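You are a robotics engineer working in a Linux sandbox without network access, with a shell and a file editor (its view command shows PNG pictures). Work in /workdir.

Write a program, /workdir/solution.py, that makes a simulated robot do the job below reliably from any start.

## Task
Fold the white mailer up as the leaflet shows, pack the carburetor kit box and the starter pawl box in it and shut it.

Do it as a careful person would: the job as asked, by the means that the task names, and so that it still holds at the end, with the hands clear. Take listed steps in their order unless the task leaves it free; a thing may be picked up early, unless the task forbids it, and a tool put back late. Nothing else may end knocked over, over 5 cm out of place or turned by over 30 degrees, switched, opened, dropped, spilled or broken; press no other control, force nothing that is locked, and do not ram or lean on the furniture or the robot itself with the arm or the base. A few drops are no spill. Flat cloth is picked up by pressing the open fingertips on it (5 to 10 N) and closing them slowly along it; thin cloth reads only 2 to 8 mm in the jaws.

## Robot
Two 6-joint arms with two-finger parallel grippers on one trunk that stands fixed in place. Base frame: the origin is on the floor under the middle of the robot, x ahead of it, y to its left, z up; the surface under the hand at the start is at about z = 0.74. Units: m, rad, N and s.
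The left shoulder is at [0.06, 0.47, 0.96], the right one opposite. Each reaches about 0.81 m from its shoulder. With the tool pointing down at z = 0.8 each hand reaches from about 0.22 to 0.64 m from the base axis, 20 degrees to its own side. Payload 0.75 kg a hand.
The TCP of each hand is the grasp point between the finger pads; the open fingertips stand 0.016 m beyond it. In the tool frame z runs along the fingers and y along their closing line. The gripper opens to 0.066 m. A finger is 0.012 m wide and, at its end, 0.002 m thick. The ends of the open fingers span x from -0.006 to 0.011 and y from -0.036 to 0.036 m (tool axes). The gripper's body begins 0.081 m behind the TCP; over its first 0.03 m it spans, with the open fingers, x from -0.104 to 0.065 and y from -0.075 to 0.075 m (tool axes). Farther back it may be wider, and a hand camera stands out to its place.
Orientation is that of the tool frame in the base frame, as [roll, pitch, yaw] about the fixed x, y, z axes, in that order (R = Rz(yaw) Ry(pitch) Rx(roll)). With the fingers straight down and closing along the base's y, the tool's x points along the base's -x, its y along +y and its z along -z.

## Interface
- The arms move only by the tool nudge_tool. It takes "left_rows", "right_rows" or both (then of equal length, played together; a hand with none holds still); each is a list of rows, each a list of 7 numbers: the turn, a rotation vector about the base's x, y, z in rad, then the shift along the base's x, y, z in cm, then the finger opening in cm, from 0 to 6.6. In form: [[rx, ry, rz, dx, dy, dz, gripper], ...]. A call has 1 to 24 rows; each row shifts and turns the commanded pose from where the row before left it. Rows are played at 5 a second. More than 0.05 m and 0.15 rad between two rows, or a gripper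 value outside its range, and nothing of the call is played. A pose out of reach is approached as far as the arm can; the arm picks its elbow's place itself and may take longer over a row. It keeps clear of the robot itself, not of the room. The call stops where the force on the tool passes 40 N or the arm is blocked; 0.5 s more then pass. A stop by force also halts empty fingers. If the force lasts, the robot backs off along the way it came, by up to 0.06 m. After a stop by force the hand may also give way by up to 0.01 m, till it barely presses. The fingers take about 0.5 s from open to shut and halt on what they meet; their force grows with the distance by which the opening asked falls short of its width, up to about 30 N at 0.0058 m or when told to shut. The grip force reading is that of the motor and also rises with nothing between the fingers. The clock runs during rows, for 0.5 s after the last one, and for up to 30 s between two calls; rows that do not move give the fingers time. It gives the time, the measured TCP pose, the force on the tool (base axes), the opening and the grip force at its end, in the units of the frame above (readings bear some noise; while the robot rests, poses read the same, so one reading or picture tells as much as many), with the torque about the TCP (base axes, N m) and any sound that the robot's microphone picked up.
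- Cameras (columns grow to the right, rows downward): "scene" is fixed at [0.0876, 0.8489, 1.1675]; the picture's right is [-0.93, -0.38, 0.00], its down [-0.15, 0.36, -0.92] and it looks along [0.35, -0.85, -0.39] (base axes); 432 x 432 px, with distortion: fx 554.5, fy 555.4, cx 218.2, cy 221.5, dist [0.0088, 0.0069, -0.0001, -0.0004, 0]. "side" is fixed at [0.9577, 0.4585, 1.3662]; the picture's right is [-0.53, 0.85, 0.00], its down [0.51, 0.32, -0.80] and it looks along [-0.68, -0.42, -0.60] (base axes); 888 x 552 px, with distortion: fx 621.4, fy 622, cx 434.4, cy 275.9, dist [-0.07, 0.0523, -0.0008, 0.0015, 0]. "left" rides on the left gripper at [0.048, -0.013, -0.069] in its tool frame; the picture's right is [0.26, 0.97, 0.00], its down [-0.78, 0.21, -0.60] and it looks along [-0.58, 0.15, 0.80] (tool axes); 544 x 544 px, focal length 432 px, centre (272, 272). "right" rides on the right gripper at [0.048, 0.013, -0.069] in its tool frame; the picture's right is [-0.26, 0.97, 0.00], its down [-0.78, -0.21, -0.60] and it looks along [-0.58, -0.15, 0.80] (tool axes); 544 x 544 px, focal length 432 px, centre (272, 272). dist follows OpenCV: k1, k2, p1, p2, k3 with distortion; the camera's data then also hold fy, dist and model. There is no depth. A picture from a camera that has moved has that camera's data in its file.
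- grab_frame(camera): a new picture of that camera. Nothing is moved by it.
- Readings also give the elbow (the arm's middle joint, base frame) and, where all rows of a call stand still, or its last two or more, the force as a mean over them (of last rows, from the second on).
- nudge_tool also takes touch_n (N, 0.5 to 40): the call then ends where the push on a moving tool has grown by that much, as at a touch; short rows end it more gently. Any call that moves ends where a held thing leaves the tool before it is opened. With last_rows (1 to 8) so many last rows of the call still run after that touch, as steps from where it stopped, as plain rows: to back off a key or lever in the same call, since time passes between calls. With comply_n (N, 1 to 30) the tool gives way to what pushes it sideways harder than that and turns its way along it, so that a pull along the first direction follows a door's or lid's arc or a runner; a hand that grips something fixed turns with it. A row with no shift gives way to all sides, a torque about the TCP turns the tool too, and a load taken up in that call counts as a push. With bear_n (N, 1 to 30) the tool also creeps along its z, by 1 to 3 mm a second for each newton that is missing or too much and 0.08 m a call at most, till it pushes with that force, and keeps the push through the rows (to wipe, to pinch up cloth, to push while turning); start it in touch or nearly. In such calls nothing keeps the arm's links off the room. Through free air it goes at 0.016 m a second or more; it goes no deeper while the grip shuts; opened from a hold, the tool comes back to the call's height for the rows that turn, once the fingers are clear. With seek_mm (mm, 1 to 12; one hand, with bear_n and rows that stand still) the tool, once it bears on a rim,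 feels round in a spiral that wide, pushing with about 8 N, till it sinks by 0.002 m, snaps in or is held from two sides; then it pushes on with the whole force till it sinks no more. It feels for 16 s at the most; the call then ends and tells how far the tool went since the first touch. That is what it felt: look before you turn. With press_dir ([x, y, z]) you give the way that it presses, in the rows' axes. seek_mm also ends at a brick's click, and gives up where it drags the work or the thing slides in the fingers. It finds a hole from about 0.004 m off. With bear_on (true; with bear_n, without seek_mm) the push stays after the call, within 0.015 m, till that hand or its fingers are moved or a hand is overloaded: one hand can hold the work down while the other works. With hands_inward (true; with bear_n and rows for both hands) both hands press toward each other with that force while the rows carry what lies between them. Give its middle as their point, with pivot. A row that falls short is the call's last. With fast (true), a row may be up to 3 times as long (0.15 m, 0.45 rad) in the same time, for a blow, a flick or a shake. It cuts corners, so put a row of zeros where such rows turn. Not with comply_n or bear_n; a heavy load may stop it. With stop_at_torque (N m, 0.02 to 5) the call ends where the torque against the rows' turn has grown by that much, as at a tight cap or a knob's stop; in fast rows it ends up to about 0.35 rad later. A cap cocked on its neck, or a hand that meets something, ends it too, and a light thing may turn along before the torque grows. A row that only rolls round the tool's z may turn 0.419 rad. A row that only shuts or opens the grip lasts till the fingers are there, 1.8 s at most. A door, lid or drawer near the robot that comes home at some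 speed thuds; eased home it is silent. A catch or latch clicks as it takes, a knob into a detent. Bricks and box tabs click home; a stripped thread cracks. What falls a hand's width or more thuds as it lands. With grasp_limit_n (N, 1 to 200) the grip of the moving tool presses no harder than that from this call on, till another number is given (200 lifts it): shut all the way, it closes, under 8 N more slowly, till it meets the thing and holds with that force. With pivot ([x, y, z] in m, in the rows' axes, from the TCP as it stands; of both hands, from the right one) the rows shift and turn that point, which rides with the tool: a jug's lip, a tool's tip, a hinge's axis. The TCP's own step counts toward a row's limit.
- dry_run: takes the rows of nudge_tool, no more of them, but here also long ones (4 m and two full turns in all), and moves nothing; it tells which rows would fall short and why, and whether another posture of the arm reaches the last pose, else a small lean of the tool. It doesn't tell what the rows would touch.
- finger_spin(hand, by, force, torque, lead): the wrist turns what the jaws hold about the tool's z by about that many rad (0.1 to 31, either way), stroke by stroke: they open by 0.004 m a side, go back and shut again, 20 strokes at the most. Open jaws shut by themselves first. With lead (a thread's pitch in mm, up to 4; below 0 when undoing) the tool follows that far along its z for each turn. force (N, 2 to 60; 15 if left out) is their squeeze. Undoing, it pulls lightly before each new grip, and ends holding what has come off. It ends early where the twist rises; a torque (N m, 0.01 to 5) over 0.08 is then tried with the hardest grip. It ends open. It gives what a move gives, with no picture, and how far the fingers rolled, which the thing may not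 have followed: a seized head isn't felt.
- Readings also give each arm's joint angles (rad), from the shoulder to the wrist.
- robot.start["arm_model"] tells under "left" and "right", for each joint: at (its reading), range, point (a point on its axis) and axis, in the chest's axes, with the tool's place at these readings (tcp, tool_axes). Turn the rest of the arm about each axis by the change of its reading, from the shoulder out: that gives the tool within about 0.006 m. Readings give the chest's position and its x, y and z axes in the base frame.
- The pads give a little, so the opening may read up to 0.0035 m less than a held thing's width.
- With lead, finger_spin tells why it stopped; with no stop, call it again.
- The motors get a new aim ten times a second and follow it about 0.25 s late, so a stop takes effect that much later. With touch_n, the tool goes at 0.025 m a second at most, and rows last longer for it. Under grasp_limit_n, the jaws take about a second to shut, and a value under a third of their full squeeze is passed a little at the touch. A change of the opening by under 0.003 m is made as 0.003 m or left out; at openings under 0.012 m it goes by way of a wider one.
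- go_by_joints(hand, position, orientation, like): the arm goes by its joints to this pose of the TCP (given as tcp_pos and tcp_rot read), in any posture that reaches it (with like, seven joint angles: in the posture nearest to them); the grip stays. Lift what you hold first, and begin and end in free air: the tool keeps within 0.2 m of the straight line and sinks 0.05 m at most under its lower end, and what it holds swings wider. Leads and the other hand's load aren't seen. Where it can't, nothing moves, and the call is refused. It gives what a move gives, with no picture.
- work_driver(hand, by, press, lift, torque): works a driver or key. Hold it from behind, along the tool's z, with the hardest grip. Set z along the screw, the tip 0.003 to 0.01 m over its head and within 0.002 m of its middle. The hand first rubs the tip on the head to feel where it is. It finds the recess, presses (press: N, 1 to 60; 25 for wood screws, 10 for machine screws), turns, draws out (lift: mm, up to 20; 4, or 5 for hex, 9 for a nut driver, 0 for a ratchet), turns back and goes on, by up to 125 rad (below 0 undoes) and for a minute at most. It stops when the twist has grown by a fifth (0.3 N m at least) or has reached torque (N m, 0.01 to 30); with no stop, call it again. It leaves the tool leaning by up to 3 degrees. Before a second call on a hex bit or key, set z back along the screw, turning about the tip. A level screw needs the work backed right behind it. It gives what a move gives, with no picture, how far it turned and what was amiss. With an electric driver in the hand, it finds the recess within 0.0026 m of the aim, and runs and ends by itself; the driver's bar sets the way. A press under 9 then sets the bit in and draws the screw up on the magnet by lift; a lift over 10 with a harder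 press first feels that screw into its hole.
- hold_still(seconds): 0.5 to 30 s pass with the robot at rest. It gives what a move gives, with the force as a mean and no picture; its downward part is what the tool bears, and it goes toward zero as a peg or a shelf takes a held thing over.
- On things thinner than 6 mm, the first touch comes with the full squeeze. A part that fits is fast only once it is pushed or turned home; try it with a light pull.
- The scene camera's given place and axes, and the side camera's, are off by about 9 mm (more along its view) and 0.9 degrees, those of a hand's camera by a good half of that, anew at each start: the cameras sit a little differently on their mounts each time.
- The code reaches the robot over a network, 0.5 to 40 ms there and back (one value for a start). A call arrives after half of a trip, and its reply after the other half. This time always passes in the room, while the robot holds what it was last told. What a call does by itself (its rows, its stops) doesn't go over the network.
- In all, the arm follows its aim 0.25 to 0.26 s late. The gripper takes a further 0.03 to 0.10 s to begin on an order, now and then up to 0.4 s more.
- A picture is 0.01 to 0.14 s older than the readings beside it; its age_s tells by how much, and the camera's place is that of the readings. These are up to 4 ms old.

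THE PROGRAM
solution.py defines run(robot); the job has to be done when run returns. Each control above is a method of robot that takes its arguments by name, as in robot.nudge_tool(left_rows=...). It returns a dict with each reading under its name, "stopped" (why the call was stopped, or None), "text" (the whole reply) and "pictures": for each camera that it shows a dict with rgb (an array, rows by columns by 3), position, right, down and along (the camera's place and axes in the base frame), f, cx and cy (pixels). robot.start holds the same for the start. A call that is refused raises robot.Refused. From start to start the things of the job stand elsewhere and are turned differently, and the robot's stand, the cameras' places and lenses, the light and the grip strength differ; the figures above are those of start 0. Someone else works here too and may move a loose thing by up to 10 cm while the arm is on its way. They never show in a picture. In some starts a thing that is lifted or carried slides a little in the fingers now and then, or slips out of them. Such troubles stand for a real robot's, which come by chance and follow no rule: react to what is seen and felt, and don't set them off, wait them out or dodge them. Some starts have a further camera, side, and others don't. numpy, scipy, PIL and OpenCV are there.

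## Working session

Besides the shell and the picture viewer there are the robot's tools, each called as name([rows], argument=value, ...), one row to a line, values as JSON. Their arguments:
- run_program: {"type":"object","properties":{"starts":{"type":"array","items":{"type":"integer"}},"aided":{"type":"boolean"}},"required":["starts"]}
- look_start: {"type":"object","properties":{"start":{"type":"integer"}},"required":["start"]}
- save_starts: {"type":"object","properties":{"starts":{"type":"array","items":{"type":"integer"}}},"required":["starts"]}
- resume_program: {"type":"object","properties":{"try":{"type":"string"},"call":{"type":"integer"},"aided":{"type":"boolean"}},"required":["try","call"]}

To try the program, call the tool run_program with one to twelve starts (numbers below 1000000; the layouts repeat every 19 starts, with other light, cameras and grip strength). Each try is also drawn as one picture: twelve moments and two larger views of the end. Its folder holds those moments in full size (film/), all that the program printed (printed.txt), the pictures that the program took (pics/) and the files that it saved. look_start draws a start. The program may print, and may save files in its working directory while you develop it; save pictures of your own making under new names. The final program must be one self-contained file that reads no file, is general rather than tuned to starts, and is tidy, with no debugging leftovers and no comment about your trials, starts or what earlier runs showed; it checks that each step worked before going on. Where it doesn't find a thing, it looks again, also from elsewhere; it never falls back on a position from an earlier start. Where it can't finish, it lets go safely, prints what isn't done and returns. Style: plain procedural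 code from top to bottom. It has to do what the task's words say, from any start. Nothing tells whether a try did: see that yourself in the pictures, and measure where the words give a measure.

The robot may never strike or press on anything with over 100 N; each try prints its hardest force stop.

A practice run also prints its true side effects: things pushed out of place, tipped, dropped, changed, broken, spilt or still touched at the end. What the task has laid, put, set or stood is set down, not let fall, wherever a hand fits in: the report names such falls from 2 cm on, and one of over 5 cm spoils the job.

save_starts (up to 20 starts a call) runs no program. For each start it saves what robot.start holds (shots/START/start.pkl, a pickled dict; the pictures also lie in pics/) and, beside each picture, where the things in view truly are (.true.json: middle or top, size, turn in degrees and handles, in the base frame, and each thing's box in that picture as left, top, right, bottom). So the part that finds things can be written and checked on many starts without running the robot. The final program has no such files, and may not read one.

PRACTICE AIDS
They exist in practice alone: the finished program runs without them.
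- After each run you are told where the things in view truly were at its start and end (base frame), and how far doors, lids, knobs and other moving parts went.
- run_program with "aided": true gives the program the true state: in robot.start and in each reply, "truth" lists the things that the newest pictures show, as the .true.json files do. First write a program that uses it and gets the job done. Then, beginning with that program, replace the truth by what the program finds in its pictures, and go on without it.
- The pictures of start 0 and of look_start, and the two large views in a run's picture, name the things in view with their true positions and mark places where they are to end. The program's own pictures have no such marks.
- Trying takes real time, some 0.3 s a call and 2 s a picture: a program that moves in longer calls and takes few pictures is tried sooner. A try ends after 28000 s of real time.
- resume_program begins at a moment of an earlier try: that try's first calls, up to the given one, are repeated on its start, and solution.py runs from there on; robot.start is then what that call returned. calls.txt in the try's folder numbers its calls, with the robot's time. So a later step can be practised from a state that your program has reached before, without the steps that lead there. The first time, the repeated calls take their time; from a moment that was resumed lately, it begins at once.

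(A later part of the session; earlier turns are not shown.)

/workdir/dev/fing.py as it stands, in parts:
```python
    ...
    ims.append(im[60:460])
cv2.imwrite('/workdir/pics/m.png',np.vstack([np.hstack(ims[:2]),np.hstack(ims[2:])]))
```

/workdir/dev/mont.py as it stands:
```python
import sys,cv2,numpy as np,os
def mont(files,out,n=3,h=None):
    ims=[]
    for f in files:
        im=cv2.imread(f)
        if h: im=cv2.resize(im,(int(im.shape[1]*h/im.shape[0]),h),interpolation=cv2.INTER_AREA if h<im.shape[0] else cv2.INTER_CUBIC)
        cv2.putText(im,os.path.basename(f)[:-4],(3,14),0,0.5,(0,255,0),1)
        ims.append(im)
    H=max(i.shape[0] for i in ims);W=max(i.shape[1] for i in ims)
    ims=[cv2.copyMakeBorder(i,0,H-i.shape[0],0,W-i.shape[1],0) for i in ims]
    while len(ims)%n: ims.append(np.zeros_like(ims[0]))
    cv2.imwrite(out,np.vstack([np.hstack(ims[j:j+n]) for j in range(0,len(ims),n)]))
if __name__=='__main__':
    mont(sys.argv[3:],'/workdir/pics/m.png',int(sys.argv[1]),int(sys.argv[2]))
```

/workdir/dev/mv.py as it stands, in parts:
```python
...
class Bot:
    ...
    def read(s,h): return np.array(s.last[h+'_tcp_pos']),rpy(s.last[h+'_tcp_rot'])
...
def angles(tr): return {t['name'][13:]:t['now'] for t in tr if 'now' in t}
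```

```bash
mkdir -p /workdir/src; cd /workdir; cat > src/a_base.py <<'EOF'
import cv2
import numpy as np
from scipy.ndimage import map_coordinates
from scipy.optimize import least_squares
from scipy.spatial.transform import Rotation

# ---------------------------------------------------------------- figures

TABLE = 0.74
CARD = 0.0028
SIDE = {"left": 1, "right": -1}
EX, EY, EZ = np.eye(3)

UPPER_ARM, FOREARM, HAND = np.hypot(0.3, 0.06), 0.3, 0.1997
TIP = np.array([0.0036, 0.0, 0.016])  # middle of the fingers' ends, from the TCP
FRICTION = np.array([4.5, 9.5, 6.5, 1.5, 2.0, 1.5]) * 1e-3  # how far each joint trails its aim
OPEN = 66.0

NOW = {}  # the robot, its last reply and what is known of the mailer
ARM = {}  # per hand: command, grip and calibration


class Stuck(Exception):
    """A step that cannot be finished."""


# ---------------------------------------------------------------- geometry

def unit(v):
    v = np.asarray(v, float)
    return v / np.linalg.norm(v)


def rot(v):
    return cv2.Rodrigues(np.asarray(v, float))[0]


def rotvec(R):
    return Rotation.from_matrix(R).as_rotvec()


def turn(axis, degrees):
    return rot(np.asarray(axis, float) * np.radians(degrees))


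def tilted(azimuth, tilt, spin=0.0):
    """Tool axes: leaning by tilt from straight down, pointing toward azimuth, spun about z."""
    return turn(EZ, azimuth) @ turn(EY, 180 - tilt) @ turn(EZ, spin)


def shoulder(hand):
    return np.array([0.06, 0.47 * SIDE[hand], 0.96])


def forward(hand, q):
    """TCP pose for six joint angles."""
    s = -SIDE[hand]
    R = rot(EZ * s * q[0]) @ rot(EY * q[1])
    p = shoulder(hand) + R @ [0.06, 0, 0.3]
    R = R @ rot(EY * q[2]) @ rot(EZ * s * q[3])
    p = p + R[:, 2] * FOREARM
    R = R @ rot(EY * q[4]) @ rot(EZ * s * q[5])
    return p + R[:, 2] * HAND, R


def inverse(hand, p, R):
    """Joint angles for a TCP pose; the arm is stretched out where the pose is too far."""
    s = -SIDE[hand]
    w = p - HAND * R[:, 2] - shoulder(hand)
    d = min(np.linalg.norm(w), UPPER_ARM + FOREARM - 1e-5)
    heading, crank = np.arctan2(w[1], w[0]), np.arctan2(0.06, 0.3)
    lift = np.arctan2(np.hypot(w[0], w[1]), w[2]) - crank
    lift -= np.arccos((UPPER_ARM ** 2 + d * d - FOREARM ** 2) / (2 * UPPER_ARM * d))
    elbow = np.pi + crank - np.arccos((UPPER_ARM ** 2 + FOREARM ** 2 - d * d) / (2 * UPPER_ARM * FOREARM))
    M = (rot(EZ * heading) @ rot(EY * (lift + elbow))).T @ R
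    return np.array([s * heading, lift, elbow, s * np.arctan2(M[1, 2], M[0, 2]),
                     np.arccos(np.clip(M[2, 2], -1, 1)), s * np.arctan2(M[2, 1], -M[2, 0])])


def tip_from_joints(hand, q, cal=None):
    """True fingertip pose for joint readings. cal: joint offsets, shoulder shift, tool shift."""
    cal = ARM[hand]["cal"] if cal is None else cal
    p, R = forward(hand, q + cal[:6])
    return p + cal[6:9] + R @ (TIP + cal[9:12]), R


def joints_for_tip(hand, pose):
    cal = ARM[hand]["cal"]
    p, R = pose
    return inverse(hand, p - cal[6:9] - R @ (TIP + cal[9:12]), R) - cal[:6]


def read_pose(hand, reply):
    return np.array(reply[hand + "_tcp_pos"]), Rotation.from_euler("xyz", reply[hand + "_tcp_rot"]).as_matrix()


def joints(hand):
    return inverse(hand, *read_pose(hand, NOW["reply"]))


def tip(hand):
    return tip_from_joints(hand, joints(hand))


def reachable(hand, pose):
    q = joints_for_tip(hand, pose)
    return q[2] > 0.5 and abs(q[3]) < 2.6 and 0.2 < q[4] < 2.1 and abs(q[5]) < 2.95


def blend(a, b, t):
    return a[0] + (b[0] - a[0]) * t, rot(rotvec(b[1] @ a[1].T) * t) @ a[1]


# ---------------------------------------------------------------- moving

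def begin(robot):
    NOW.update(robot=robot, reply=robot.start, sounds=[])
    for hand in SIDE:
        ARM[hand] = dict(cal=np.zeros(15), grip=round(robot.start[hand + "_finger_gap"] * 1000, 1))
        restart_command(hand)


def restart_command(hand):
    """The robot's command is the measured pose at the start and after a stop."""
    arm = ARM[hand]
    arm.update(command=read_pose(hand, NOW["reply"]), aim=joints(hand), goal=tip(hand), way=np.zeros(6))
    arm.setdefault("sag", np.array([0, 0.008, 0.004, 0, 0, 0]))


def play(paths, grips=None, free=False, **options):
    """Play one fingertip pose a row, leading each joint by its friction. True if not stopped.

    After a move in free air the joints' sag is learnt from where they came to rest.
    """
    count = len(next(iter(paths.values())))
    for first in range(0, count, 24):
        rows = {}
        for hand, path in paths.items():
            arm = ARM[hand]
            rows[hand + "_rows"] = []
            for i in range(first, min(first + 24, count)):
                if grips and hand in grips:
                    arm["grip"] = float(np.broadcast_to(grips[hand], count)[i])
                q = joints_for_tip(hand, path[i])
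                arm["way"] = np.clip(arm["way"] + (q - arm["aim"]) / 0.001, -1, 1)
                p, R = forward(hand, q - arm["sag"] + arm["way"] * FRICTION)
                spin, shift = rotvec(R @ arm["command"][1].T), p - arm["command"][0]
                spin *= min(1, 0.148 / (np.linalg.norm(spin) + 1e-9))
                shift *= min(1, 0.049 / (np.linalg.norm(shift) + 1e-9))
                rows[hand + "_rows"].append([*map(float, spin), *map(float, shift * 100), arm["grip"] / 10])
                arm.update(aim=q, goal=path[i], command=(arm["command"][0] + shift, rot(spin) @ arm["command"][1]))
        reply = NOW["reply"] = NOW["robot"].nudge_tool(**rows, **options)
        short = [hand for hand in paths if any(key.startswith(hand + " hand out of reach") for key in reply)]
        if reply["stopped"] or short:
            for hand in paths:
                restart_command(hand)
            return False
    if free:
        for hand in paths:
            arm = ARM[hand]
            arm["aim"] = joints(hand)
            arm["sag"] = arm["aim"] - inverse(hand, *arm["command"]) + arm["way"] * FRICTION
    return True


def spaced(hand, poses, step):
    """Distance along a chain of poses from the hand's last goal on, in rows of step mm."""
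    chain = [ARM[hand]["goal"]] + poses
    return [max(np.linalg.norm(b[0] - a[0]) * 1000 / step, np.linalg.norm(rotvec(b[1] @ a[1].T)) / 0.1)
            for a, b in zip(chain, chain[1:])]


def move(step=15.0, grips=None, free=False, options=None, **goals):
    """Straight lines through each hand's pose or list of poses, both hands in step."""
    goals = {hand: goal if isinstance(goal, list) else [goal] for hand, goal in goals.items()}
    legs = max(len(poses) for poses in goals.values())
    goals = {hand: poses + poses[-1:] * (legs - len(poses)) for hand, poses in goals.items()}
    counts = np.ceil(np.max([spaced(hand, poses, step) for hand, poses in goals.items()], axis=0) + 1e-6)
    paths = {}
    for hand, poses in goals.items():
        chain = [ARM[hand]["goal"]] + poses
        paths[hand] = [blend(a, b, k / n) for a, b, n in zip(chain, chain[1:], counts) for k in np.arange(1, n + 1)]
    return play(paths, grips, free, **(options or {}))


def fly(grips=None, **goals):
    """Through free air, joint by joint, so that the wrist turns the way that it can."""
    ends = {hand: (joints_for_tip(hand, ARM[hand]["goal"]), joints_for_tip(hand, goal)) for hand, goal in goals.items()}
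    count = 2
    for hand, (a, b) in ends.items():
        poses = [tip_from_joints(hand, a + (b - a) * t) for t in np.linspace(0, 1, 9)]
        for u, v in zip(poses, poses[1:]):
            count = max(count, int(8 * max(np.linalg.norm(u[0] - v[0]) / 0.03,
                                           np.linalg.norm(rotvec(u[1] @ v[1].T)) / 0.115)) + 1)
    ease = list(np.arange(1, count) / count) + [1 - 0.3 / count, 1]
    return play({hand: [tip_from_joints(hand, a + (b - a) * t) for t in ease] for hand, (a, b) in ends.items()},
                grips, free=True)


def settle(*hands, within=0.001):
    """In free air: correct until the fingertips are where they were sent."""
    for _ in range(3):
        off = [hand for hand in hands if np.linalg.norm(tip(hand)[0] - ARM[hand]["goal"][0]) > within]
        if not off:
            return
        play({hand: [ARM[hand]["goal"]] * 2 for hand in off}, free=True)


def grip(rows=3, options=None, **openings):
    play({hand: [ARM[hand]["goal"]] * rows for hand in openings}, openings, **(options or {}))


def gap(hand):
    return NOW["reply"][hand + "_finger_gap"] * 1000
EOF
cat > src/b_model.py <<'EOF'


# ---------------------------------------------------------------- the mailer's shape

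def mirrored(points, sx=1, sy=1):
    points = [(x * sx, y * sy) for x, y in points]
    return points if sx * sy > 0 else points[::-1]


def blank_panels():
    """name: (parent, point on the crease, its axis, outline), in mm on the flat blank.

    X runs to the right along the floor, Y toward the lid.
    """
    ear = [(85, 55), (128, 55), (131.5, 58.5), (131.5, 102.5), (107, 117.5), (85, 118.7)]
    panels = {
        "floor": (None, (0, 0), (1, 0), [(-88.2, -51.5), (88.2, -51.5), (88.2, 51.5), (-88.2, 51.5)]),
        "front": ("floor", (0, -51.5), (-1, 0), [(-85, -120.5), (-10, -120.5), (-7, -113.8), (0, -111), (7, -113.8),
                                                 (10, -120.5), (85, -120.5), (85, -51.5), (-85, -51.5)]),
        "back": ("floor", (0, 51.5), (1, 0), [(-85, 51.5), (85, 51.5), (85, 120.7), (-85, 120.7)]),
        "lid": ("back", (0, 120.7), (1, 0), [(-77, 120.7), (77, 120.7), (77, 220.1), (-77, 220.1)]),
        "flap": ("lid", (0, 220.1), (1, 0), [(-72, 220.1), (72, 220.1), (70, 262), (67.5, 272), (60, 279.5), (50, 282),
                                             (-50, 282), (-60, 279.5), (-67.5, 272), (-70, 262)])}
    for hand, side in SIDE.items():
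        s = -side
        for name, parent, x, outline in (
                ("front ear", "front", 85, mirrored(ear, 1, -1)),
                ("back ear", "back", 85, ear),
                ("outer", "floor", 88.2, [(88.2, -53), (157.3, -53), (157.3, 53), (88.2, 53)]),
                ("top", hand + " outer", 157.3, [(157.3, -49.5), (164.1, -49.3), (164.1, 49.3), (157.3, 49.5)]),
                ("inner", hand + " top", 164.1, [(164.1, -49.3), (231.5, -46.2), (231.5, -9), (234.3, -8), (234.3, 8),
                                                 (231.5, 9), (231.5, 46.2), (164.1, 49.3)]),
                ("wing", "lid", 77, [(77, 123), (86, 124), (96, 127.5), (108, 134), (122, 146.5), (136, 164.5),
                                     (136, 191.5), (77, 213.5)])):
            panels[hand + " " + name] = (parent, (x * s, 0), (0, -s), mirrored(outline, s))
    return panels


PANELS = blank_panels()


def panel_frames(place, folds):
    """Each panel's (R, t) from the flat blank (m, z = 0 in mid card) to the base frame."""
    frames = {"floor": (rot(EZ * place[2]), np.array([place[0], place[1], TABLE + CARD / 2]))}
    for name, (parent, point, axis, _) in PANELS.items():
        if parent:
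            R0, t0 = frames[parent]
            point, R = np.array([*point, 0]) / 1000, turn([*axis, 0], folds.get(name, 0))
            frames[name] = (R0 @ R, t0 + R0 @ (point - R @ point))
    return frames


def blank_outline(step):
    """Points (m) on the flat blank's rim, with their outward normals."""
    polygons = [np.array(panel[3], np.float32) for panel in PANELS.values()]
    points, normals = [], []
    for polygon in polygons:
        for a, b in zip(polygon, np.roll(polygon, -1, 0)):
            length = np.linalg.norm(b - a)
            normal, count = np.array([b[1] - a[1], a[0] - b[0]]) / length, max(int(length / step), 1)
            for t in (np.arange(count) + 0.5) / count:
                p = a + (b - a) * t
                beyond = tuple(map(float, p + normal * 5))
                if length > 3 and all(cv2.pointPolygonTest(other, beyond, False) < 0 for other in polygons):
                    points.append([*p / 1000, CARD / 2])
                    normals.append([*normal, 0])
    return np.array(points), np.array(normals)


RIM, RIM_OUT = blank_outline(5)


def at(x, y, z):
    """Base-frame point for mm in the mailer's frame, z from the table."""
    place = NOW["place"]
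    return np.array([place[0], place[1], TABLE]) + rot(EZ * place[2]) @ np.array([x, y, z]) / 1000


def pose_at(point, axes):
    """Fingertip pose from a point (mm) and tool axes in the mailer's frame."""
    return at(*point), rot(EZ * NOW["place"][2]) @ axes


def in_mailer(p):
    return (p - at(0, 0, 0)) @ rot(EZ * NOW["place"][2]) * 1000
EOF
cat > src/c_see.py <<'EOF'


# ---------------------------------------------------------------- cameras

def camera_as_read(picture):
    axes = np.c_[picture["right"], picture["down"], picture["along"]]
    return np.array(picture["position"], float), Rotation.from_matrix(axes).as_matrix()


def project(points, camera, picture):
    local = (points - camera[0]) @ camera[1]
    depth = np.maximum(local[..., 2], 1e-3)
    x, y = local[..., 0] / depth, local[..., 1] / depth
    if "dist" in picture:
        k1, k2, p1, p2, k3 = picture["dist"]
        r = np.minimum(x * x + y * y, 1.2)
        m = 1 + k1 * r + k2 * r * r + k3 * r ** 3
        x, y = x * m + 2 * p1 * x * y + p2 * (r + 2 * x * x), y * m + p1 * (r + 2 * y * y) + 2 * p2 * x * y
    return np.stack([x * picture["f"] + picture["cx"] - 0.5,
                     y * picture.get("fy", picture["f"]) + picture["cy"] - 0.5], -1)


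def sample(image, uv):
    return map_coordinates(image, [uv[..., 1], uv[..., 0]], order=1, mode="nearest")


def inside(uv, picture, margin=3):
    height, width = picture["rgb"].shape[:2]
    return (uv.min(-1) > margin) & (uv[..., 0] < width - 1 - margin) & (uv[..., 1] < height - 1 - margin)


def nominal_mount(hand):
    """The hand camera's pose in the fingertip frame, as designed."""
    s = SIDE[hand]
    axes = np.c_[[0.256 * s, 0.9666, 0], [-0.7757, 0.2056 * s, -0.5967], [-0.5768, 0.1528 * s, 0.8024]]
    return np.array([0.0478, -0.0127 * s, -0.0692]) - TIP, Rotation.from_matrix(axes).as_matrix()


def hand_camera(hand, q, cal=None):
    cal = ARM[hand]["cal"] if cal is None else cal
    p, R = tip_from_joints(hand, q, cal)
    place, axes = ARM[hand]["mount"]
    return p + R @ place, R @ rot(cal[12:15]) @ axes


def snap(name):
    """A new picture; a hand's picture carries the joint readings and the finger opening."""
    picture = dict(NOW["robot"].grab_frame(camera=name)["pictures"][name], name=name)
    if name in SIDE:
        picture.update(joints=joints(name), gap=gap(name))
    return picture


def camera_of(picture):
    if picture["name"] in SIDE:
        return hand_camera(picture["name"], picture["joints"])
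    return NOW.get(picture["name"]) or camera_as_read(picture)


def strongest_steps(image, uv, normals, reach, skip=None):
    """Along each normal, where the image falls most steeply, and by how much."""
    s = np.arange(-reach - 2, reach + 2.1, 0.5)
    spots = uv[:, None] + normals[:, None] * s[None, :, None]
    values = sample(image, spots)
    fall, s = values[:, :-4] - values[:, 4:], s[2:-2]
    if skip is not None:
        fall[sample(skip, spots)[:, 2:-2] > 0] = 0
    best = np.argmax(fall * (1 - 0.3 * np.abs(s) / (reach + 2)), 1)
    top = fall[np.arange(len(best)), best]
    weight = np.maximum(fall - 0.6 * top[:, None], 0) * (np.abs(np.arange(len(s)) - best[:, None]) < 5)
    return uv + normals * ((weight * s).sum(1) / (weight.sum(1) + 1e-9))[:, None], top


def finger_edges(picture, mount):
    """Pixels on the fingers' outlines near their ends, with outward normals."""
    corners = np.array([[8.5, 2.3, 0], [16.6, 19.8, -40], [8.5, 0, 0], [-1.3, 0, 0], [-15.7, 4.1, -40]])
    points, normals = [], []
    for s in (-1, 1):
        ends = (corners + [-TIP[0] * 1000, picture["gap"] / 2, 0]) * [1, s, 1] / 1000
        for a, b, sign, count in ((0, 1, 1, 12), (2, 3, -1, 6), (3, 4, -1, 12)):
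            uv = project(ends[a] + (ends[b] - ends[a]) * np.linspace(0.1, 0.8, count)[:, None], mount, picture)
            along = unit(uv[-1] - uv[0])
            points.append(uv)
            normals.append(np.tile(np.array([along[1], -along[0]]) * s * sign, (count, 1)))
    return np.vstack(points), np.vstack(normals)


def fit_mount(hand, pictures):
    """Where the camera sits on the hand, from the open fingers' outlines in its pictures."""
    place, axes = nominal_mount(hand)
    picture = pictures[0]
    red = np.percentile([p["rgb"][..., 0] for p in pictures], 75, axis=0)
    dark = -cv2.GaussianBlur(np.minimum(red, 130).astype(np.float32), (0, 0), 0.8)
    x = np.zeros(6)

    def mount(x):
        return place + x[:3] * 0.004, rot(x[3:] * 0.007) @ axes

    for reach in (70, 50, 30, 15, 8, 4, 3):
        uv, normals = finger_edges(picture, mount(x))
        found, fall = strongest_steps(dark, uv, normals, reach)
        good = (fall > 12) & inside(uv, picture)
        x = least_squares(lambda x: np.r_[((finger_edges(picture, mount(x))[0] - found) * normals).sum(1)[good]
                                          / max(reach / 6, 0.5), x], x, loss="soft_l1").x
    ARM[hand]["mount"] = mount(x)


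def finger_mask(picture):
    """Where the picture's own fingers may be."""
    mask = np.zeros(picture["rgb"].shape[:2], np.uint8)
    if picture["name"] in SIDE:
        body = np.array([[-6.5, -1, 1.5], [6.5, -1, 1.5], [-6.5, 4, 1.5], [6.5, 4, 1.5], [-24, 2, -50], [18, 2, -50],
                         [-24, 26, -50], [18, 26, -50], [-33, 2, -75], [20, 2, -62], [-33, 36, -75], [20, 36, -62]])
        for s in (-1, 1):
            uv = project((body + [0, picture["gap"] / 2, 0]) * [1, s, 1] / 1000, ARM[picture["name"]]["mount"], picture)
            cv2.fillConvexPoly(mask, cv2.convexHull(np.clip(uv, -5000, 5000).astype(np.int32)), 1)
    return mask


def from_above(picture, camera, xs, ys, height):
    """The picture laid on a level plane (rows along ys, columns along xs), and where it is valid."""
    gx, gy = np.meshgrid(xs, ys)
    points = np.dstack([gx, gy, np.full_like(gx, height)])
    uv = project(points, camera, picture).astype(np.float32)
    rgb = cv2.remap(cv2.GaussianBlur(picture["rgb"], (0, 0), 0.8), uv[..., 0], uv[..., 1], cv2.INTER_LINEAR)
    hidden = cv2.remap(finger_mask(picture), uv[..., 0], uv[..., 1], cv2.INTER_NEAREST)
    ahead = (points - camera[0]) @ camera[1][:, 2] > 0.02
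    return rgb.astype(np.float32), inside(uv, picture) & ahead & (hidden == 0)


# ---------------------------------------------------------------- the flat blank

def search_blank(picture, camera, near=None):
    """The flat blank's place (x, y, yaw) whose rim best parts pale card from brown wood."""
    cell = 0.004
    xs, ys = np.arange(-0.15, 0.9, cell), np.arange(-0.7, 0.7, cell)
    rgb, valid = from_above(picture, camera, xs, ys, TABLE + CARD)
    valid &= rgb[..., 0] > 45
    pale = np.log((rgb[..., 2] + 6) / (rgb[..., 0] + 6))
    weight = cv2.GaussianBlur(valid.astype(np.float32), (0, 0), 1.5)
    pale = cv2.GaussianBlur(pale * valid, (0, 0), 1.5) / (weight + 1e-3)
    slope = np.dstack([cv2.Sobel(pale, -1, 1, 0), cv2.Sobel(pale, -1, 0, 1)]) / 8
    slope *= ((weight > 0.8) / np.maximum(np.linalg.norm(slope, axis=2), 0.05))[..., None]
    half, best = 75, (-1.0, None)
    yaws = np.arange(-180, 180, 3.0) if near is None else np.degrees(near[2]) + np.arange(-21, 22, 3.0)
    gx, gy = np.meshgrid(xs[half:-half], ys[half:-half])
    allowed = gx > 0.12 if near is None else np.hypot(gx - near[0], gy - near[1]) < 0.13
    for yaw in yaws:
        R = turn(EZ, yaw)
        spots = np.round((RIM @ R.T)[:, :2] / cell).astype(int) + half
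        pattern = np.zeros((2 * half + 1, 2 * half + 1, 2), np.float32)
        pattern[spots[:, 1], spots[:, 0]] = -(RIM_OUT @ R.T)[:, :2]
        score = cv2.matchTemplate(slope.astype(np.float32), pattern, cv2.TM_CCORR) * allowed / len(RIM)
        k = np.unravel_index(score.argmax(), score.shape)
        if score[k] > best[0]:
            best = (float(score[k]), np.array([gx[k], gy[k], np.radians(yaw)]))
    return best


def fit_camera_to_blank(picture, camera, place, reaches=(30, 20, 12, 8, 5, 4, 3)):
    """The camera's pose in the blank's frame, its covariance and the count of rim points that fit."""
    R, t = panel_frames(place, {})["floor"]
    start = (R.T @ (camera[0] - t), R.T @ camera[1])
    rgb = picture["rgb"].astype(np.float32)
    blue = cv2.GaussianBlur(np.log(rgb[..., 2] + 8), (0, 0), 0.8)
    skip = finger_mask(picture) | cv2.dilate((cv2.blur(rgb[..., 0], (3, 3)) < 40).astype(np.uint8), np.ones((5, 5)))
    x = np.zeros(6)

    def moved(x):
        return start[0] + x[:3], rot(x[3:]) @ start[1]

    for reach in reaches:
        uv = project(RIM, moved(x), picture)
        along = project(RIM + np.cross(EZ, RIM_OUT) * 1e-3, moved(x), picture) - uv
        normals = -np.c_[along[:, 1], -along[:, 0]] / (np.linalg.norm(along, axis=1)[:, None] + 1e-9)
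        facing = ((moved(x)[0] - RIM) * RIM_OUT).sum(1) > 0
        rim = RIM - np.outer(facing, EZ) * CARD * 0.3
        found, fall = strongest_steps(blue, uv, normals, reach, skip)
        seen = inside(uv, picture) & (sample(skip, uv) == 0)
        good = seen & (fall > 0.15)
        if good.sum() < 25:
            return None
        scale = max(reach / 6, 0.5) * np.where(facing[good], 3.0, 1.0)
        fit = least_squares(lambda x: np.r_[((project(rim[good], moved(x), picture) - found[good])
                                             * normals[good]).sum(1) / scale, x[:3] / 0.02, x[3:] / 0.08],
                            x, loss="cauchy", x_scale=[0.01] * 3 + [0.03] * 3)
        x = fit.x
    fitting = int((np.abs(fit.fun[:-6]) < 2.5).sum())
    if fitting < 0.6 * seen.sum():
        return None
    return moved(x), np.linalg.inv(fit.jac.T @ fit.jac) * 4, fitting


def fit_arms(views, place):
    """Both arms' calibration and the blank's place, from pictures with known poses over the blank."""
    spread = np.array([0.02] * 3 + [0.07] * 3 + [0.005] * 3 + [0.001] * 3 + [0.005] * 3)
    weights = [np.linalg.inv(np.linalg.cholesky(cov + np.diag([4e-4 ** 2] * 3 + [1.5e-3 ** 2] * 3)))
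               for _, _, cov in views]

    def unpack(x):
        both = np.r_[np.zeros(6), x[30:33] * 0.005, np.zeros(6)]
        return ({"left": x[:15] * spread + both, "right": x[15:30] * spread + both},
                place + x[33:] * [0.05, 0.05, 0.2])

    def errors(x):
        cals, where = unpack(x)
        R, t = rot(EZ * where[2]), np.array([where[0], where[1], TABLE + CARD / 2])
        out = [x]
        for (picture, seen, _), weight in zip(views, weights):
            p, axes = hand_camera(picture["name"], picture["joints"], cals[picture["name"]])
            out.append(weight @ np.r_[R.T @ (p - t) - seen[0], rotvec(R.T @ axes @ seen[1].T)])
        return np.concatenate(out)

    x = least_squares(errors, np.zeros(36), max_nfev=8).x
    fit = least_squares(errors, x, loss="soft_l1", f_scale=2.0, max_nfev=25)
    cals, NOW["place"] = unpack(fit.x)
    for hand in SIDE:
        ARM[hand]["cal"] = cals[hand]
        ARM[hand]["goal"] = tip_from_joints(hand, ARM[hand]["aim"])
    return np.linalg.norm(fit.fun[36:].reshape(-1, 6), axis=1)
EOF
cat > dev/lib.py <<'EOF'
import glob as _g
for _f in sorted(_g.glob('/workdir/src/[a-y]_*.py')): exec(compile(open(_f).read(),_f,'exec'),globals())
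import pickle,json,os,time
np.set_printoptions(suppress=True,linewidth=200,precision=3)
TN={'front wall':'front','back wall':'back','lid':'lid','tuck flap':'flap'}
for _w in SIDE: TN.update({_w+' front ear':_w+' front ear',_w+' back ear':_w+' back ear',_w+' outer wall':_w+' outer',_w+' wall top':_w+' top',_w+' inner wall':_w+' inner',_w+' lid wing':_w+' wing'})
def truth_of(things):
    th={t['name']:t for t in things}; m=th.get('white mailer')
    return (np.array([*m['centre'][:2],np.radians(m['yaw'])]) if m else None),{TN[n[13:]]:t['now'] for n,t in th.items() if 'now' in t},th
def shot_truth(i):
    return truth_of([t for f in _g.glob(f'/workdir/shots/{i}/pics/*.true.json') for t in json.load(open(f))['things']])
EOF
cat > dev/t_search.py <<'EOF'
import sys; sys.path.insert(0,'/workdir/dev')
from lib import *
for i in range(19):
    s=pickle.load(open(f'/workdir/shots/{i}/start.pkl','rb')); pl=shot_truth(i)[0]; o=[]
    for n in('scene','side'):
        p=dict(s['pictures'][n],name=n); t=time.time()
        sc,g=search_blank(p,camera_as_read(p)); e=g-pl; o+=[n,round(sc,2),(e[:2]*1e3).round(),round((np.degrees(e[2])+180)%360-180)]
    print(i,*o,round(time.time()-t,1))
EOF
python3 dev/t_search.py
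```

```text
0 scene 0.63 [-4. 20.] 0 side 0.77 [ 8. -4.] 0 0.5
1 scene 0.89 [ -1. -21.] 0 side 0.91 [-9. -9.] 0 0.5
2 scene 0.74 [ 8. 31.] 1 side 0.76 [-4. -5.] -2 0.4
3 scene 0.72 [-10.  24.] 0 side 0.76 [18.  0.] 0 0.4
4 scene 0.72 [-5.  8.] 0 side 0.6 [-9.  0.] 0 0.4
5 scene 0.88 [-12.  -6.] 3 side 0.9 [ 4. -2.] 0 0.4
6 scene 0.92 [ 3. -5.] 0 side 0.71 [ -5. -13.] 0 0.4
7 scene 0.93 [-15.  -4.] 3 side 0.88 [-11.  12.] 0 0.4
8 scene 0.91 [ 9. 14.] 1 side 0.9 [9. 6.] -2 0.4
9 scene 0.86 [ -1. -17.] 2 side 0.61 [ 3. 15.] -1 0.4
10 scene 0.85 [ 5. 35.] 0 side 0.77 [ 9. 27.] 0 0.4
11 scene 0.8 [ 14. -26.] 1 side 0.81 [ 6. -2.] 1 0.4
12 scene 0.53 [-3. -4.] -1 side 0.65 [13.  8.] -1 0.4
13 scene 0.81 [-23.  18.] -2 side 0.88 [-3. 10.] -2 0.4
14 scene 0.8 [ 1. 26.] -2 side 0.91 [-7. -2.] 1 0.4
15 scene 0.84 [ 3. 39.] 2 side 0.85 [-5. -1.] -1 0.4
16 scene 0.65 [-9. 23.] 0 side 0.48 [  7. -17.] 0 0.4
17 scene 0.91 [-8.  6.] 0 side 0.85 [0. 2.] 0 0.4
18 scene 0.91 [ -1. -15.] 2 side 0.51 [-5. -3.] 2 0.4
```

```bash
cd /workdir; cat > dev/t_top.py <<'EOF'
import sys; sys.path.insert(0,'/workdir/dev')
from lib import *
ims=[]
xs,ys=np.arange(0.05,0.85,0.003),np.arange(-0.6,0.6,0.003)
for i in range(19):
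    s=pickle.load(open(f'/workdir/shots/{i}/start.pkl','rb'))
    o=None
    for n in('scene','side'):
        p=dict(s['pictures'][n],name=n); rgb,v=from_above(p,camera_as_read(p),xs,ys,0.74); rgb=rgb*v[...,None]
        o=rgb if o is None else np.where((rgb[...,:1]>70)|(o[...,:1]<rgb[...,:1]),rgb,o)
    im=np.ascontiguousarray(o.transpose(1,0,2)[::-1,::-1,::-1].astype('u1'))
    for x in(0.2,0.4,0.6): cv2.line(im,(0,int((0.85-x)/0.003)),(400,int((0.85-x)/0.003)),(0,255,0),1)
    cv2.line(im,(200,0),(200,300),(0,255,0),1); cv2.putText(im,str(i),(5,25),0,0.8,(0,255,255),2); ims.append(im)
ims.append(ims[0]*0)
cv2.imwrite('/workdir/pics/m.png',np.vstack([np.hstack(ims[j:j+4]) for j in range(0,20,4)]))
EOF
python3 dev/t_top.py
```

```text
(no output)
```

View /workdir/pics/m.png

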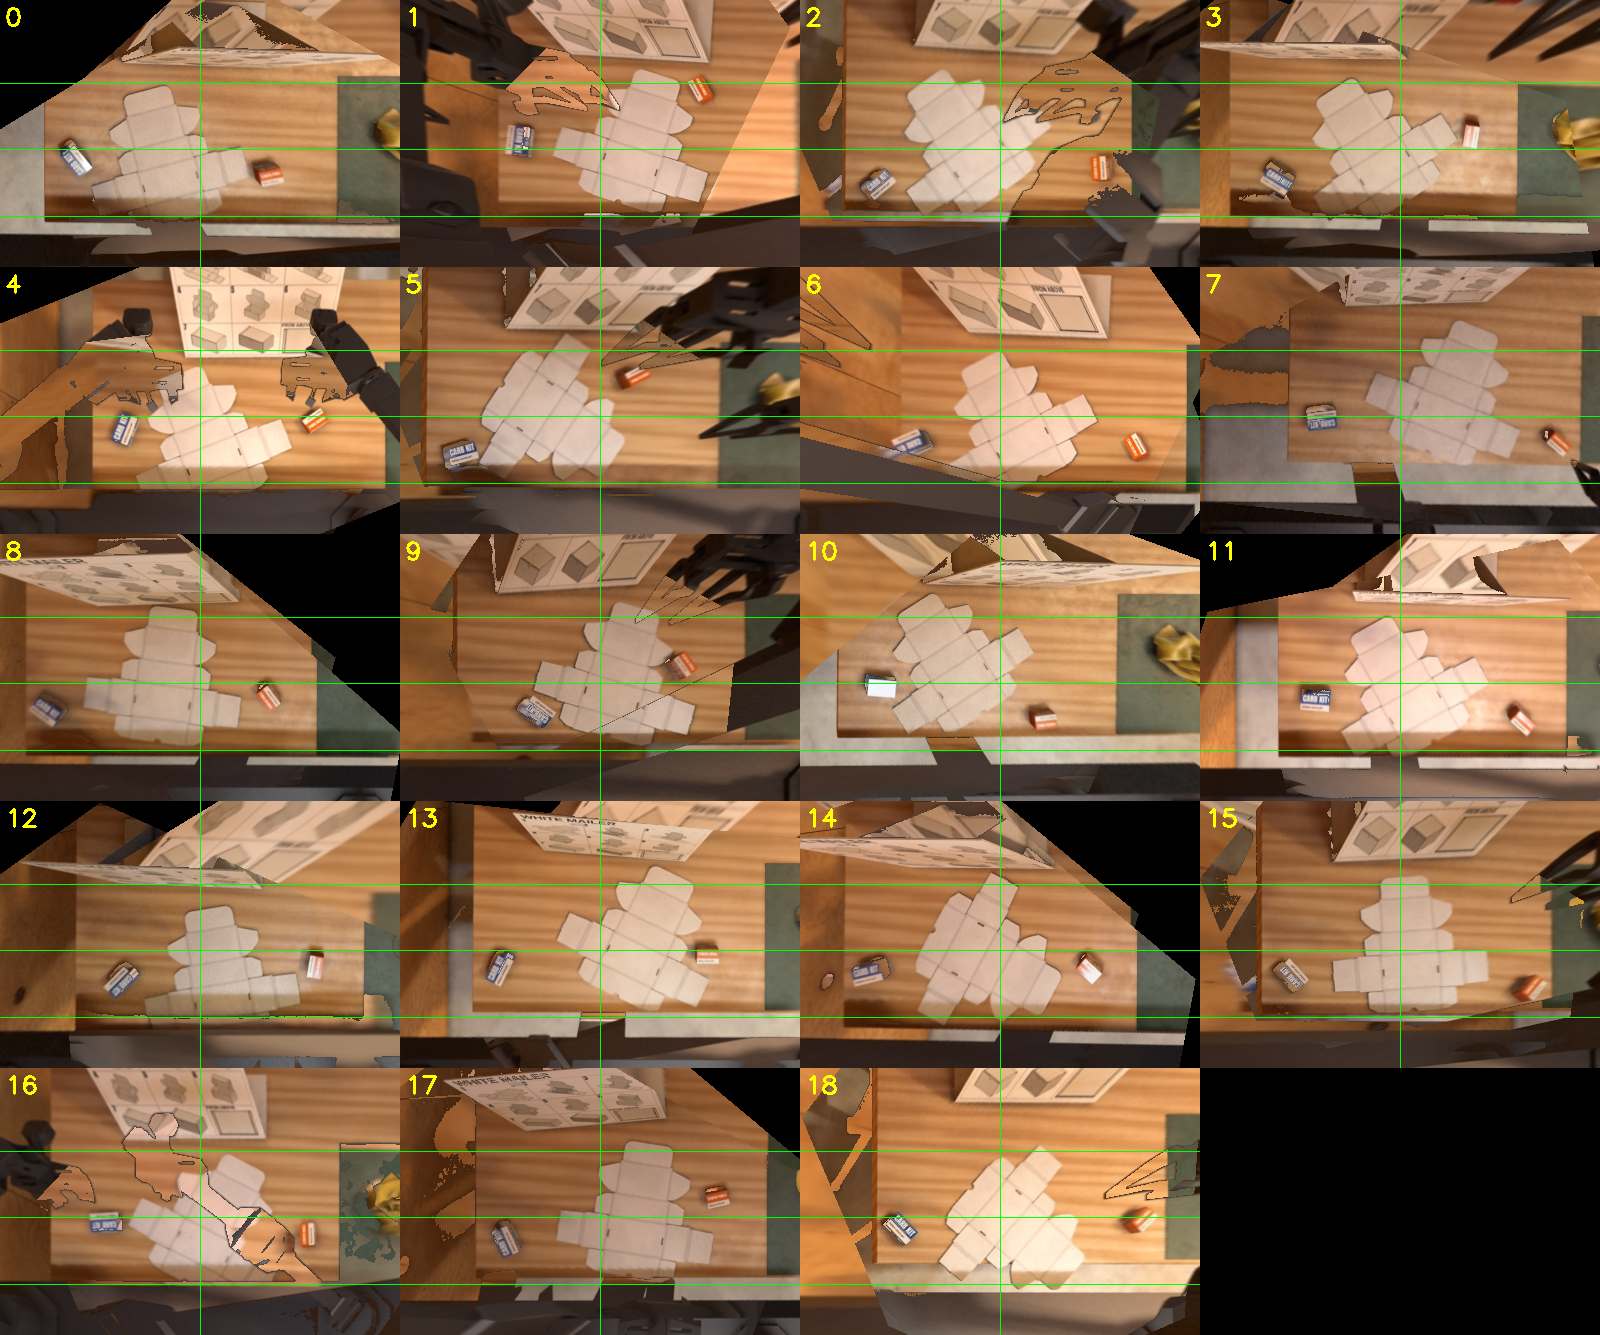

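```bash
cd /workdir; cat > src/d_cal.py <<'EOF'


# ---------------------------------------------------------------- first look and calibration

def park_pose(hand):
    return np.array([0.32, 0.36 * SIDE[hand], 0.97]), tilted(-20 * SIDE[hand], 0)


def heading(hand, point):
    d = point - shoulder(hand)
    return np.degrees(np.arctan2(d[1], d[0]))


def view_pose(hand, target, axes, distance):
    """The fingertip pose with these axes whose camera looks at target from that distance."""
    place, camera_axes = ARM[hand]["mount"]
    return target - axes @ camera_axes[:, 2] * distance - axes @ place, axes


def hand_points(pose, opening=OPEN):
    """Corners of the fingers and the gripper's body."""
    half = opening / 2
    corners = [[x, s * (half + y), z] for s in (-1, 1)
               for x, y, z in ((-5, 2, 0), (5, 2, 0), (-30, 30, -68), (18, 30, -68))]
    corners += [[x, s * y, z] for s in (-1, 1)
                for x, y, z in ((-30, 75, -97), (62, 40, -97), (20, 75, -97), (-108, 25, -97), (-108, 25, -150))]
    return pose[0] + np.array(corners) / 1000 @ pose[1].T


def roomy(hand, pose):
    """In reach, and clear of the robot's own platform and of the leaflet."""
    points = hand_points(pose)
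    rise = np.maximum(points[:, 2] - TABLE, 0)
    return (reachable(hand, pose) and np.all((points[:, 0] > 0.185) | (points[:, 2] > 0.87))
            and np.all(points[:, 0] < 0.56 + 0.3 * rise))


def calibrate():
    """Find the flat blank, and learn from pictures of it where the hands truly are."""
    for hand in SIDE:
        ARM[hand]["mount"] = nominal_mount(hand)
    fly(grips={hand: OPEN for hand in SIDE}, **{hand: park_pose(hand) for hand in SIDE})
    fixed = [snap(name) for name in ("scene", "side") if name in NOW["robot"].start["pictures"]]
    score, NOW["place"] = max((search_blank(p, camera_of(p)) for p in fixed), key=lambda found: found[0])
    views = []
    for hand, s in SIDE.items():
        pictures = []
        for veer, tilt, spin, distance in ((0, 0, 0, 0.36), (-25, 25, 90, 0.33), (25, 42, 130, 0.3), (20, 30, 60, 0.24),
                                           (0, 10, -45, 0.24), (25, 25, -90, 0.33), (-25, 42, -130, 0.3),
                                           (0, 30, -110, 0.22)):
            for back in (0, 0.04, 0.08, 0.12):
                target = at(0, 45, 0) + [0, s * back, 0]
                pose = view_pose(hand, target, tilted(heading(hand, target) + veer * s, tilt, spin * s), distance)
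                if roomy(hand, pose):
                    fly(**{hand: pose})
                    pictures.append(snap(hand))
                    break
        fly(**{hand: park_pose(hand)})
        fit_mount(hand, pictures)
        for picture in pictures:
            camera = camera_of(picture)
            place = search_blank(picture, camera, NOW["place"])[1]
            fit = fit_camera_to_blank(picture, camera, place)
            if fit:
                views.append((picture, fit[0], fit[1]))
    NOW["views"] = views
    return fit_arms(views, NOW["place"])
EOF
cat > dev/exp.py <<'EOF'
from lib import *
import lib
LOG=open('log.txt','w')
def pr(*a):
    print(*[np.round(x,1).tolist() if isinstance(x,np.ndarray) else (round(float(x),3) if isinstance(x,(float,np.floating)) else x) for x in a],file=LOG,flush=True)
def short(n): return ''.join(w[0] for w in n.split()).upper() if ' ' in n else n
def T(*names):
    pl,f,th=truth_of(NOW['reply']['truth'])
    s=' '.join(f'{short(n)}={v:.0f}' for n,v in f.items() if (not names and abs(v)>1.5) or any(k in n for k in names))
    if pl is not None:
        d=in_mailer(np.array(th['white mailer']['centre'])); s+=f" |d {d[0]:.0f} {d[1]:.0f} {d[2]:.0f} {np.degrees(pl[2]-NOW['place'][2]):.0f} t{th['white mailer']['tilt']}"
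    return s
def H(h): 
    r=NOW['reply']; p=in_mailer(tip(h)[0]); g=in_mailer(ARM[h]['goal'][0])
    return f"{h[0]}:({p[0]:.0f},{p[1]:.0f},{p[2]:.1f}) e({p[0]-g[0]:.0f},{p[1]-g[1]:.0f},{p[2]-g[2]:.0f}) F{np.round(np.array(r[h+'_wrist_force'])@rot(EZ*NOW['place'][2])).astype(int).tolist()}".replace(', ',',')+(' STOP '+r['stopped'][:60] if r['stopped'] else '')
def setup(robot,tag):
    begin(robot); fn=f'/workdir/dev/cal_{tag}.pkl'
    if os.path.exists(fn):
        c=pickle.load(open(fn,'rb'))
        for h in SIDE: ARM[h].update(cal=c[h][0],mount=c[h][1]); restart_command(h)
        NOW['place']=c['place']
        fly(**{h:park_pose(h) for h in SIDE})
    else:
        e=calibrate(); pr('cal',e,NOW['place'].tolist()); 
        for h in SIDE: pr(h,ARM[h]['cal']*1000)
        pickle.dump(dict(place=NOW['place'],**{h:(ARM[h]['cal'],ARM[h]['mount']) for h in SIDE}),open(fn,'wb'))
    t=truth_of(robot.start['truth'])[0]; NOW['toff']=NOW['place']-t
def true_place():
    pl=truth_of(NOW['reply']['truth'])[0]; return pl+NOW['toff']
EOF
cat > solution.py <<'EOF'
import sys
sys.path.insert(0,'/workdir/dev')
from exp import *
def run(robot):
    setup(robot,'15')
    snap('side')
    L=tilted(0,35,0)
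    R=tilted(180,50,90)
    lo=lambda x,y,z,R=R: (lambda p:(p[0]-p[1][:,1]*0.033*np.sign(-p[1][2,1]),p[1]))(pose_at((x,y,z),R))
    fly(grips={'left':0},left=pose_at((-20,0,40),L),right=lo(245,25,30))
    settle('left','right'); pr(H('left'),H('right'))
    for z in (10,4,0,-5,-10):
        move(step=5,left=pose_at((-20,0,z),L)); pr(H('left'))
    for z in (8,3,1,-1,-3):
        move(step=5,right=lo(245,25,z)); pr(H('right'),in_mailer(lo(245,25,z)[0]))
    snap('right');snap('side')
    for x in range(238,195,-5):
        move(step=2.5,right=lo(x,25,-3)); pr(x,H('right'),T())
    snap('right');snap('side')
    for a in range(10,131,15):
        r=112; move(step=8,right=lo(88+r*np.cos(np.radians(a)),25,r*np.sin(np.radians(a)))); pr(a,H('right'),T())
        if a==70: snap('side')
    snap('side')
    move(right=lo(120,25,170)); pr(T())
    for k in range(3): NOW['reply']=robot.hold_still(seconds=5); pr(T())
EOF
```

```text
(no output)
```

run_program(starts=[15], aided=true)

```text
start 15: the program ran to its end; ended at 121 s after 80 calls; force stops 0; side effects: parts mailer is still touched; picture: runs/008_start15/film.png
truly, at the start (base frame, m): white mailer middle [0.347, -0.027, 0.741], turned -86.0 degrees; carburetor kit box middle [0.329, 0.338, 0.749], turned 42.0 degrees; white mailer inside top [0.351, -0.026, 0.743], turned -86.0 degrees; starter pawl box middle [0.292, -0.367, 0.75], turned -39.0 degrees; white mailer right wall top middle [0.358, -0.187, 0.741], turned to -0.0 degrees (shut 90.0, open 0.0); white mailer right outer wall middle [0.356, -0.149, 0.741], turned to -0.0 degrees (shut 90.0, open 0.0); white mailer right inner wall middle [0.361, -0.224, 0.741], turned to -0.0 degrees (shut 90.0, open 0.0); white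 mailer right back ear middle [0.439, -0.128, 0.741], turned to 0.0 degrees (shut 90.0, open 0.0); white mailer right front ear middle [0.27, -0.14, 0.741], turned to -0.0 degrees (shut 90.0, open 0.0); white mailer right lid wing middle [0.523, -0.117, 0.741], turned to 0.0 degrees (shut 90.0, open 0.0); white mailer left wall top middle [0.335, 0.134, 0.741], turned to -0.0 degrees (shut 90.0, open 0.0); white mailer left inner wall middle [0.333, 0.171, 0.741], turned to -0.0 degrees (shut 90.0, open 0.0); white mailer left outer wall middle [0.338, 0.096, 0.741], turned to -0.0 degrees (shut 90.0, open 0.0); white mailer back wall middle [0.433, -0.02, 0.741], turned to -0.0 degrees (shut 90.0, open 0.0); white mailer left front ear middle [0.255, 0.075, 0.741], turned to -0.0 degrees (shut 90.0, open 0.0); white mailer front wall middle [0.261, -0.033, 0.741], turned to 0.0 degrees (shut 90.0, open 0.0)
truly, at the end (base frame, m): white mailer middle [0.351, -0.015, 0.741], turned -83.0 degrees; carburetor kit box middle [0.329, 0.338, 0.749], turned 42.0 degrees; white mailer inside top [0.355, -0.014, 0.743], turned -83.0 degrees; starter pawl box middle [0.292, -0.367, 0.75], turned -39.0 degrees; white mailer back wall middle [0.437, -0.004, 0.741], turned to 0.0 degrees (shut 90.0, open 0.0); white mailer front wall middle [0.266, -0.025, 0.742], turned to 0.0 degrees (shut 90.0, open 0.0); white mailer left outer wall middle [0.336, 0.107, 0.742], turned to 0.1 degrees (shut 90.0, open 0.0); white mailer left back ear middle [0.422, 0.102, 0.742], turned to 0.0 degrees (shut 90.0, open 0.0); white mailer left front ear middle [0.254, 0.082, 0.742], turned to 0.0 degrees (shut 90.0, open 0.0); white mailer right outer wall middle [0.367, -0.137, 0.742],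 turned to 0.1 degrees (shut 90.0, open 0.0); white mailer right back ear middle [0.448, -0.111, 0.742], turned to 0.0 degrees (shut 90.0, open 0.0); white mailer right front ear middle [0.281, -0.132, 0.742], turned to 0.0 degrees (shut 90.0, open 0.0); white mailer left wall top middle [0.331, 0.145, 0.742], turned to -0.0 degrees (shut 90.0, open 0.0); white mailer lid middle [0.52, 0.006, 0.741], turned to -0.0 degrees (shut 90.0, open 0.0); white mailer right wall top middle [0.371, -0.174, 0.742], turned to -1.5 degrees (shut 90.0, open 0.0); white mailer left inner wall middle [0.327, 0.181, 0.742], turned to -0.0 degrees (shut 90.0, open 0.0)
truly, parts that move: white mailer right wall top turns from 90 (shut) to 0 (open) degrees: -0 at the start, -1.6 to 14.7 on the way, -1.5 at the end; white mailer right outer wall turns from 90 (shut) to 0 (open) degrees: -0 at the start, -0 to 0.1 on the way, 0.1 at the end; white mailer right inner wall turns from 90 (shut) to 0 (open) degrees: -0 at the start, -0 to 25.5 on the way, 11.1 at the end; white mailer right back ear turns from 90 (shut) to 0 (open) degrees: 0 at the start, 0 to 0 on the way, 0 at the end; white mailer right front ear turns from 90 (shut) to 0 (open) degrees: -0 at the start, -0 to -0 on the way, 0 at the end; white mailer right lid wing turns from 90 (shut) to 0 (open) degrees: 0 at the start, 0 to 0 on the way, 0 at the end; white mailer left wall top turns from 90 (shut) to 0 (open) degrees: -0 at the start, -0 to -0 on the way, -0 at the end; white mailer left inner wall turns from 90 (shut) to 0 (open) degrees: -0 at the start, -0 to -0 on the way, -0 at the end
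```

```bash
cd /workdir; cat runs/008_start15/log.txt; cd runs/008_start15/pics; python3 ../../../dev/mont.py 3 400 $(ls *.png | tail -6)
```

```text
cal [3.0, 1.8, 0.7, 1.4, 2.6, 1.6, 1.3, 3.1, 0.9, 0.9, 1.1, 2.5, 2.1, 2.8, 1.2] [0.33848252160428005, -0.02557832680596006, -1.502054490238183]
left [20.7, 11.8, -3.4, -55.8, 31.6, -79.4, -0.7, -0.2, 2.5, -0.9, 0.2, 0.8, 1.8, 0.7, 0.4]
right [7.1, 1.8, 6.7, -20.0, 37.5, -8.6, 1.0, 1.4, 1.7, -1.2, -0.2, -0.3, -3.4, 1.5, -0.2]
l:(-21,-0,39.1) e(-1,-0,-1) F[1,1,-4] r:(224,23,53.4) e(1,-2,-2) F[-1,4,-5]
l:(-19,-0,15.7) e(1,-0,6) F[-2,-2,2]
l:(-20,1,8.4) e(-0,1,4) F[-2,-2,4]
l:(-19,1,6.6) e(1,1,7) F[-5,-3,8]
l:(-17,2,6.5) e(3,2,12) F[-7,-4,12]
l:(-15,3,6.3) e(5,3,16) F[-9,-5,18]
r:(224,26,34.4) e(0,1,1) F[1,-4,4] [223.8, 25.0, 33.3]
r:(224,25,28.7) e(-0,0,0) F[1,-4,3] [223.8, 25.0, 28.3]
r:(224,25,27.0) e(-0,0,1) F[0,-4,3] [223.8, 25.0, 26.3]
r:(224,25,26.8) e(-0,0,3) F[2,-5,7] [223.8, 25.0, 24.3]
r:(224,26,26.6) e(0,1,4) F[3,-7,12] [223.8, 25.0, 22.3]
238 r:(223,27,26.6) e(6,2,4) F[8,-8,13]  |d 7 11 1 0 t0
233 r:(221,29,26.4) e(9,4,4) F[10,-8,14]  |d 7 11 1 0 t0
228 r:(218,31,26.7) e(11,6,4) F[11,-6,14]  |d 8 11 1 0 t0
223 r:(216,37,26.6) e(14,12,4) F[9,-4,10]  |d 8 11 1 0 t0
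218 r:(214,40,26.7) e(17,15,4) F[12,-3,12]  |d 6 12 1 1 t0
213 r:(211,41,26.5) e(19,16,4) F[12,-2,12]  |d 3 12 1 1 t0
208 r:(206,42,26.6) e(19,17,4) F[13,-3,10]  |d -2 13 1 2 t0
203 r:(201,42,26.8) e(19,17,5) F[14,-1,11]  |d -6 14 1 3 t0
198 r:(196,43,26.8) e(19,18,5) F[13,-1,12]  |d -11 13 1 3 t0
10 r:(195,36,42.1) e(17,11,-3) F[8,5,-4] RI=6 RT=6 |d -11 13 1 3 t0
25 r:(180,36,72.8) e(11,11,0) F[6,1,-2] RI=26 RT=15 |d -11 13 1 3 t0
40 r:(153,26,95.7) e(1,1,-2) F[0,2,-4] RI=11 RT=-2 |d -11 13 1 3 t0
55 r:(131,25,113.6) e(0,0,-3) F[1,0,-4] RT=-2 RI=11 |d -11 13 1 3 t0
70 r:(105,26,129.1) e(-0,1,-1) F[0,-1,-4] RT=-2 RI=11 |d -11 13 1 3 t0
85 r:(77,26,136.1) e(0,1,-1) F[4,-5,1] RT=-2 RI=11 |d -11 13 1 3 t0
100 r:(46,24,134.6) e(-1,-1,-1) F[5,-4,2] RT=-2 |d -11 13 1 3 t0
115 r:(20,25,124.3) e(0,0,-2) F[6,-5,2] RT=-2 |d -11 13 1 3 t0
130 r:(5,39,109.2) e(10,14,-2) F[8,-1,3] RT=-2 |d -11 13 1 3 t0
 |d -10 13 1 3 t0
 |d -10 13 1 3 t0
 |d -10 13 1 3 t0
 |d -10 13 1 3 t0
```

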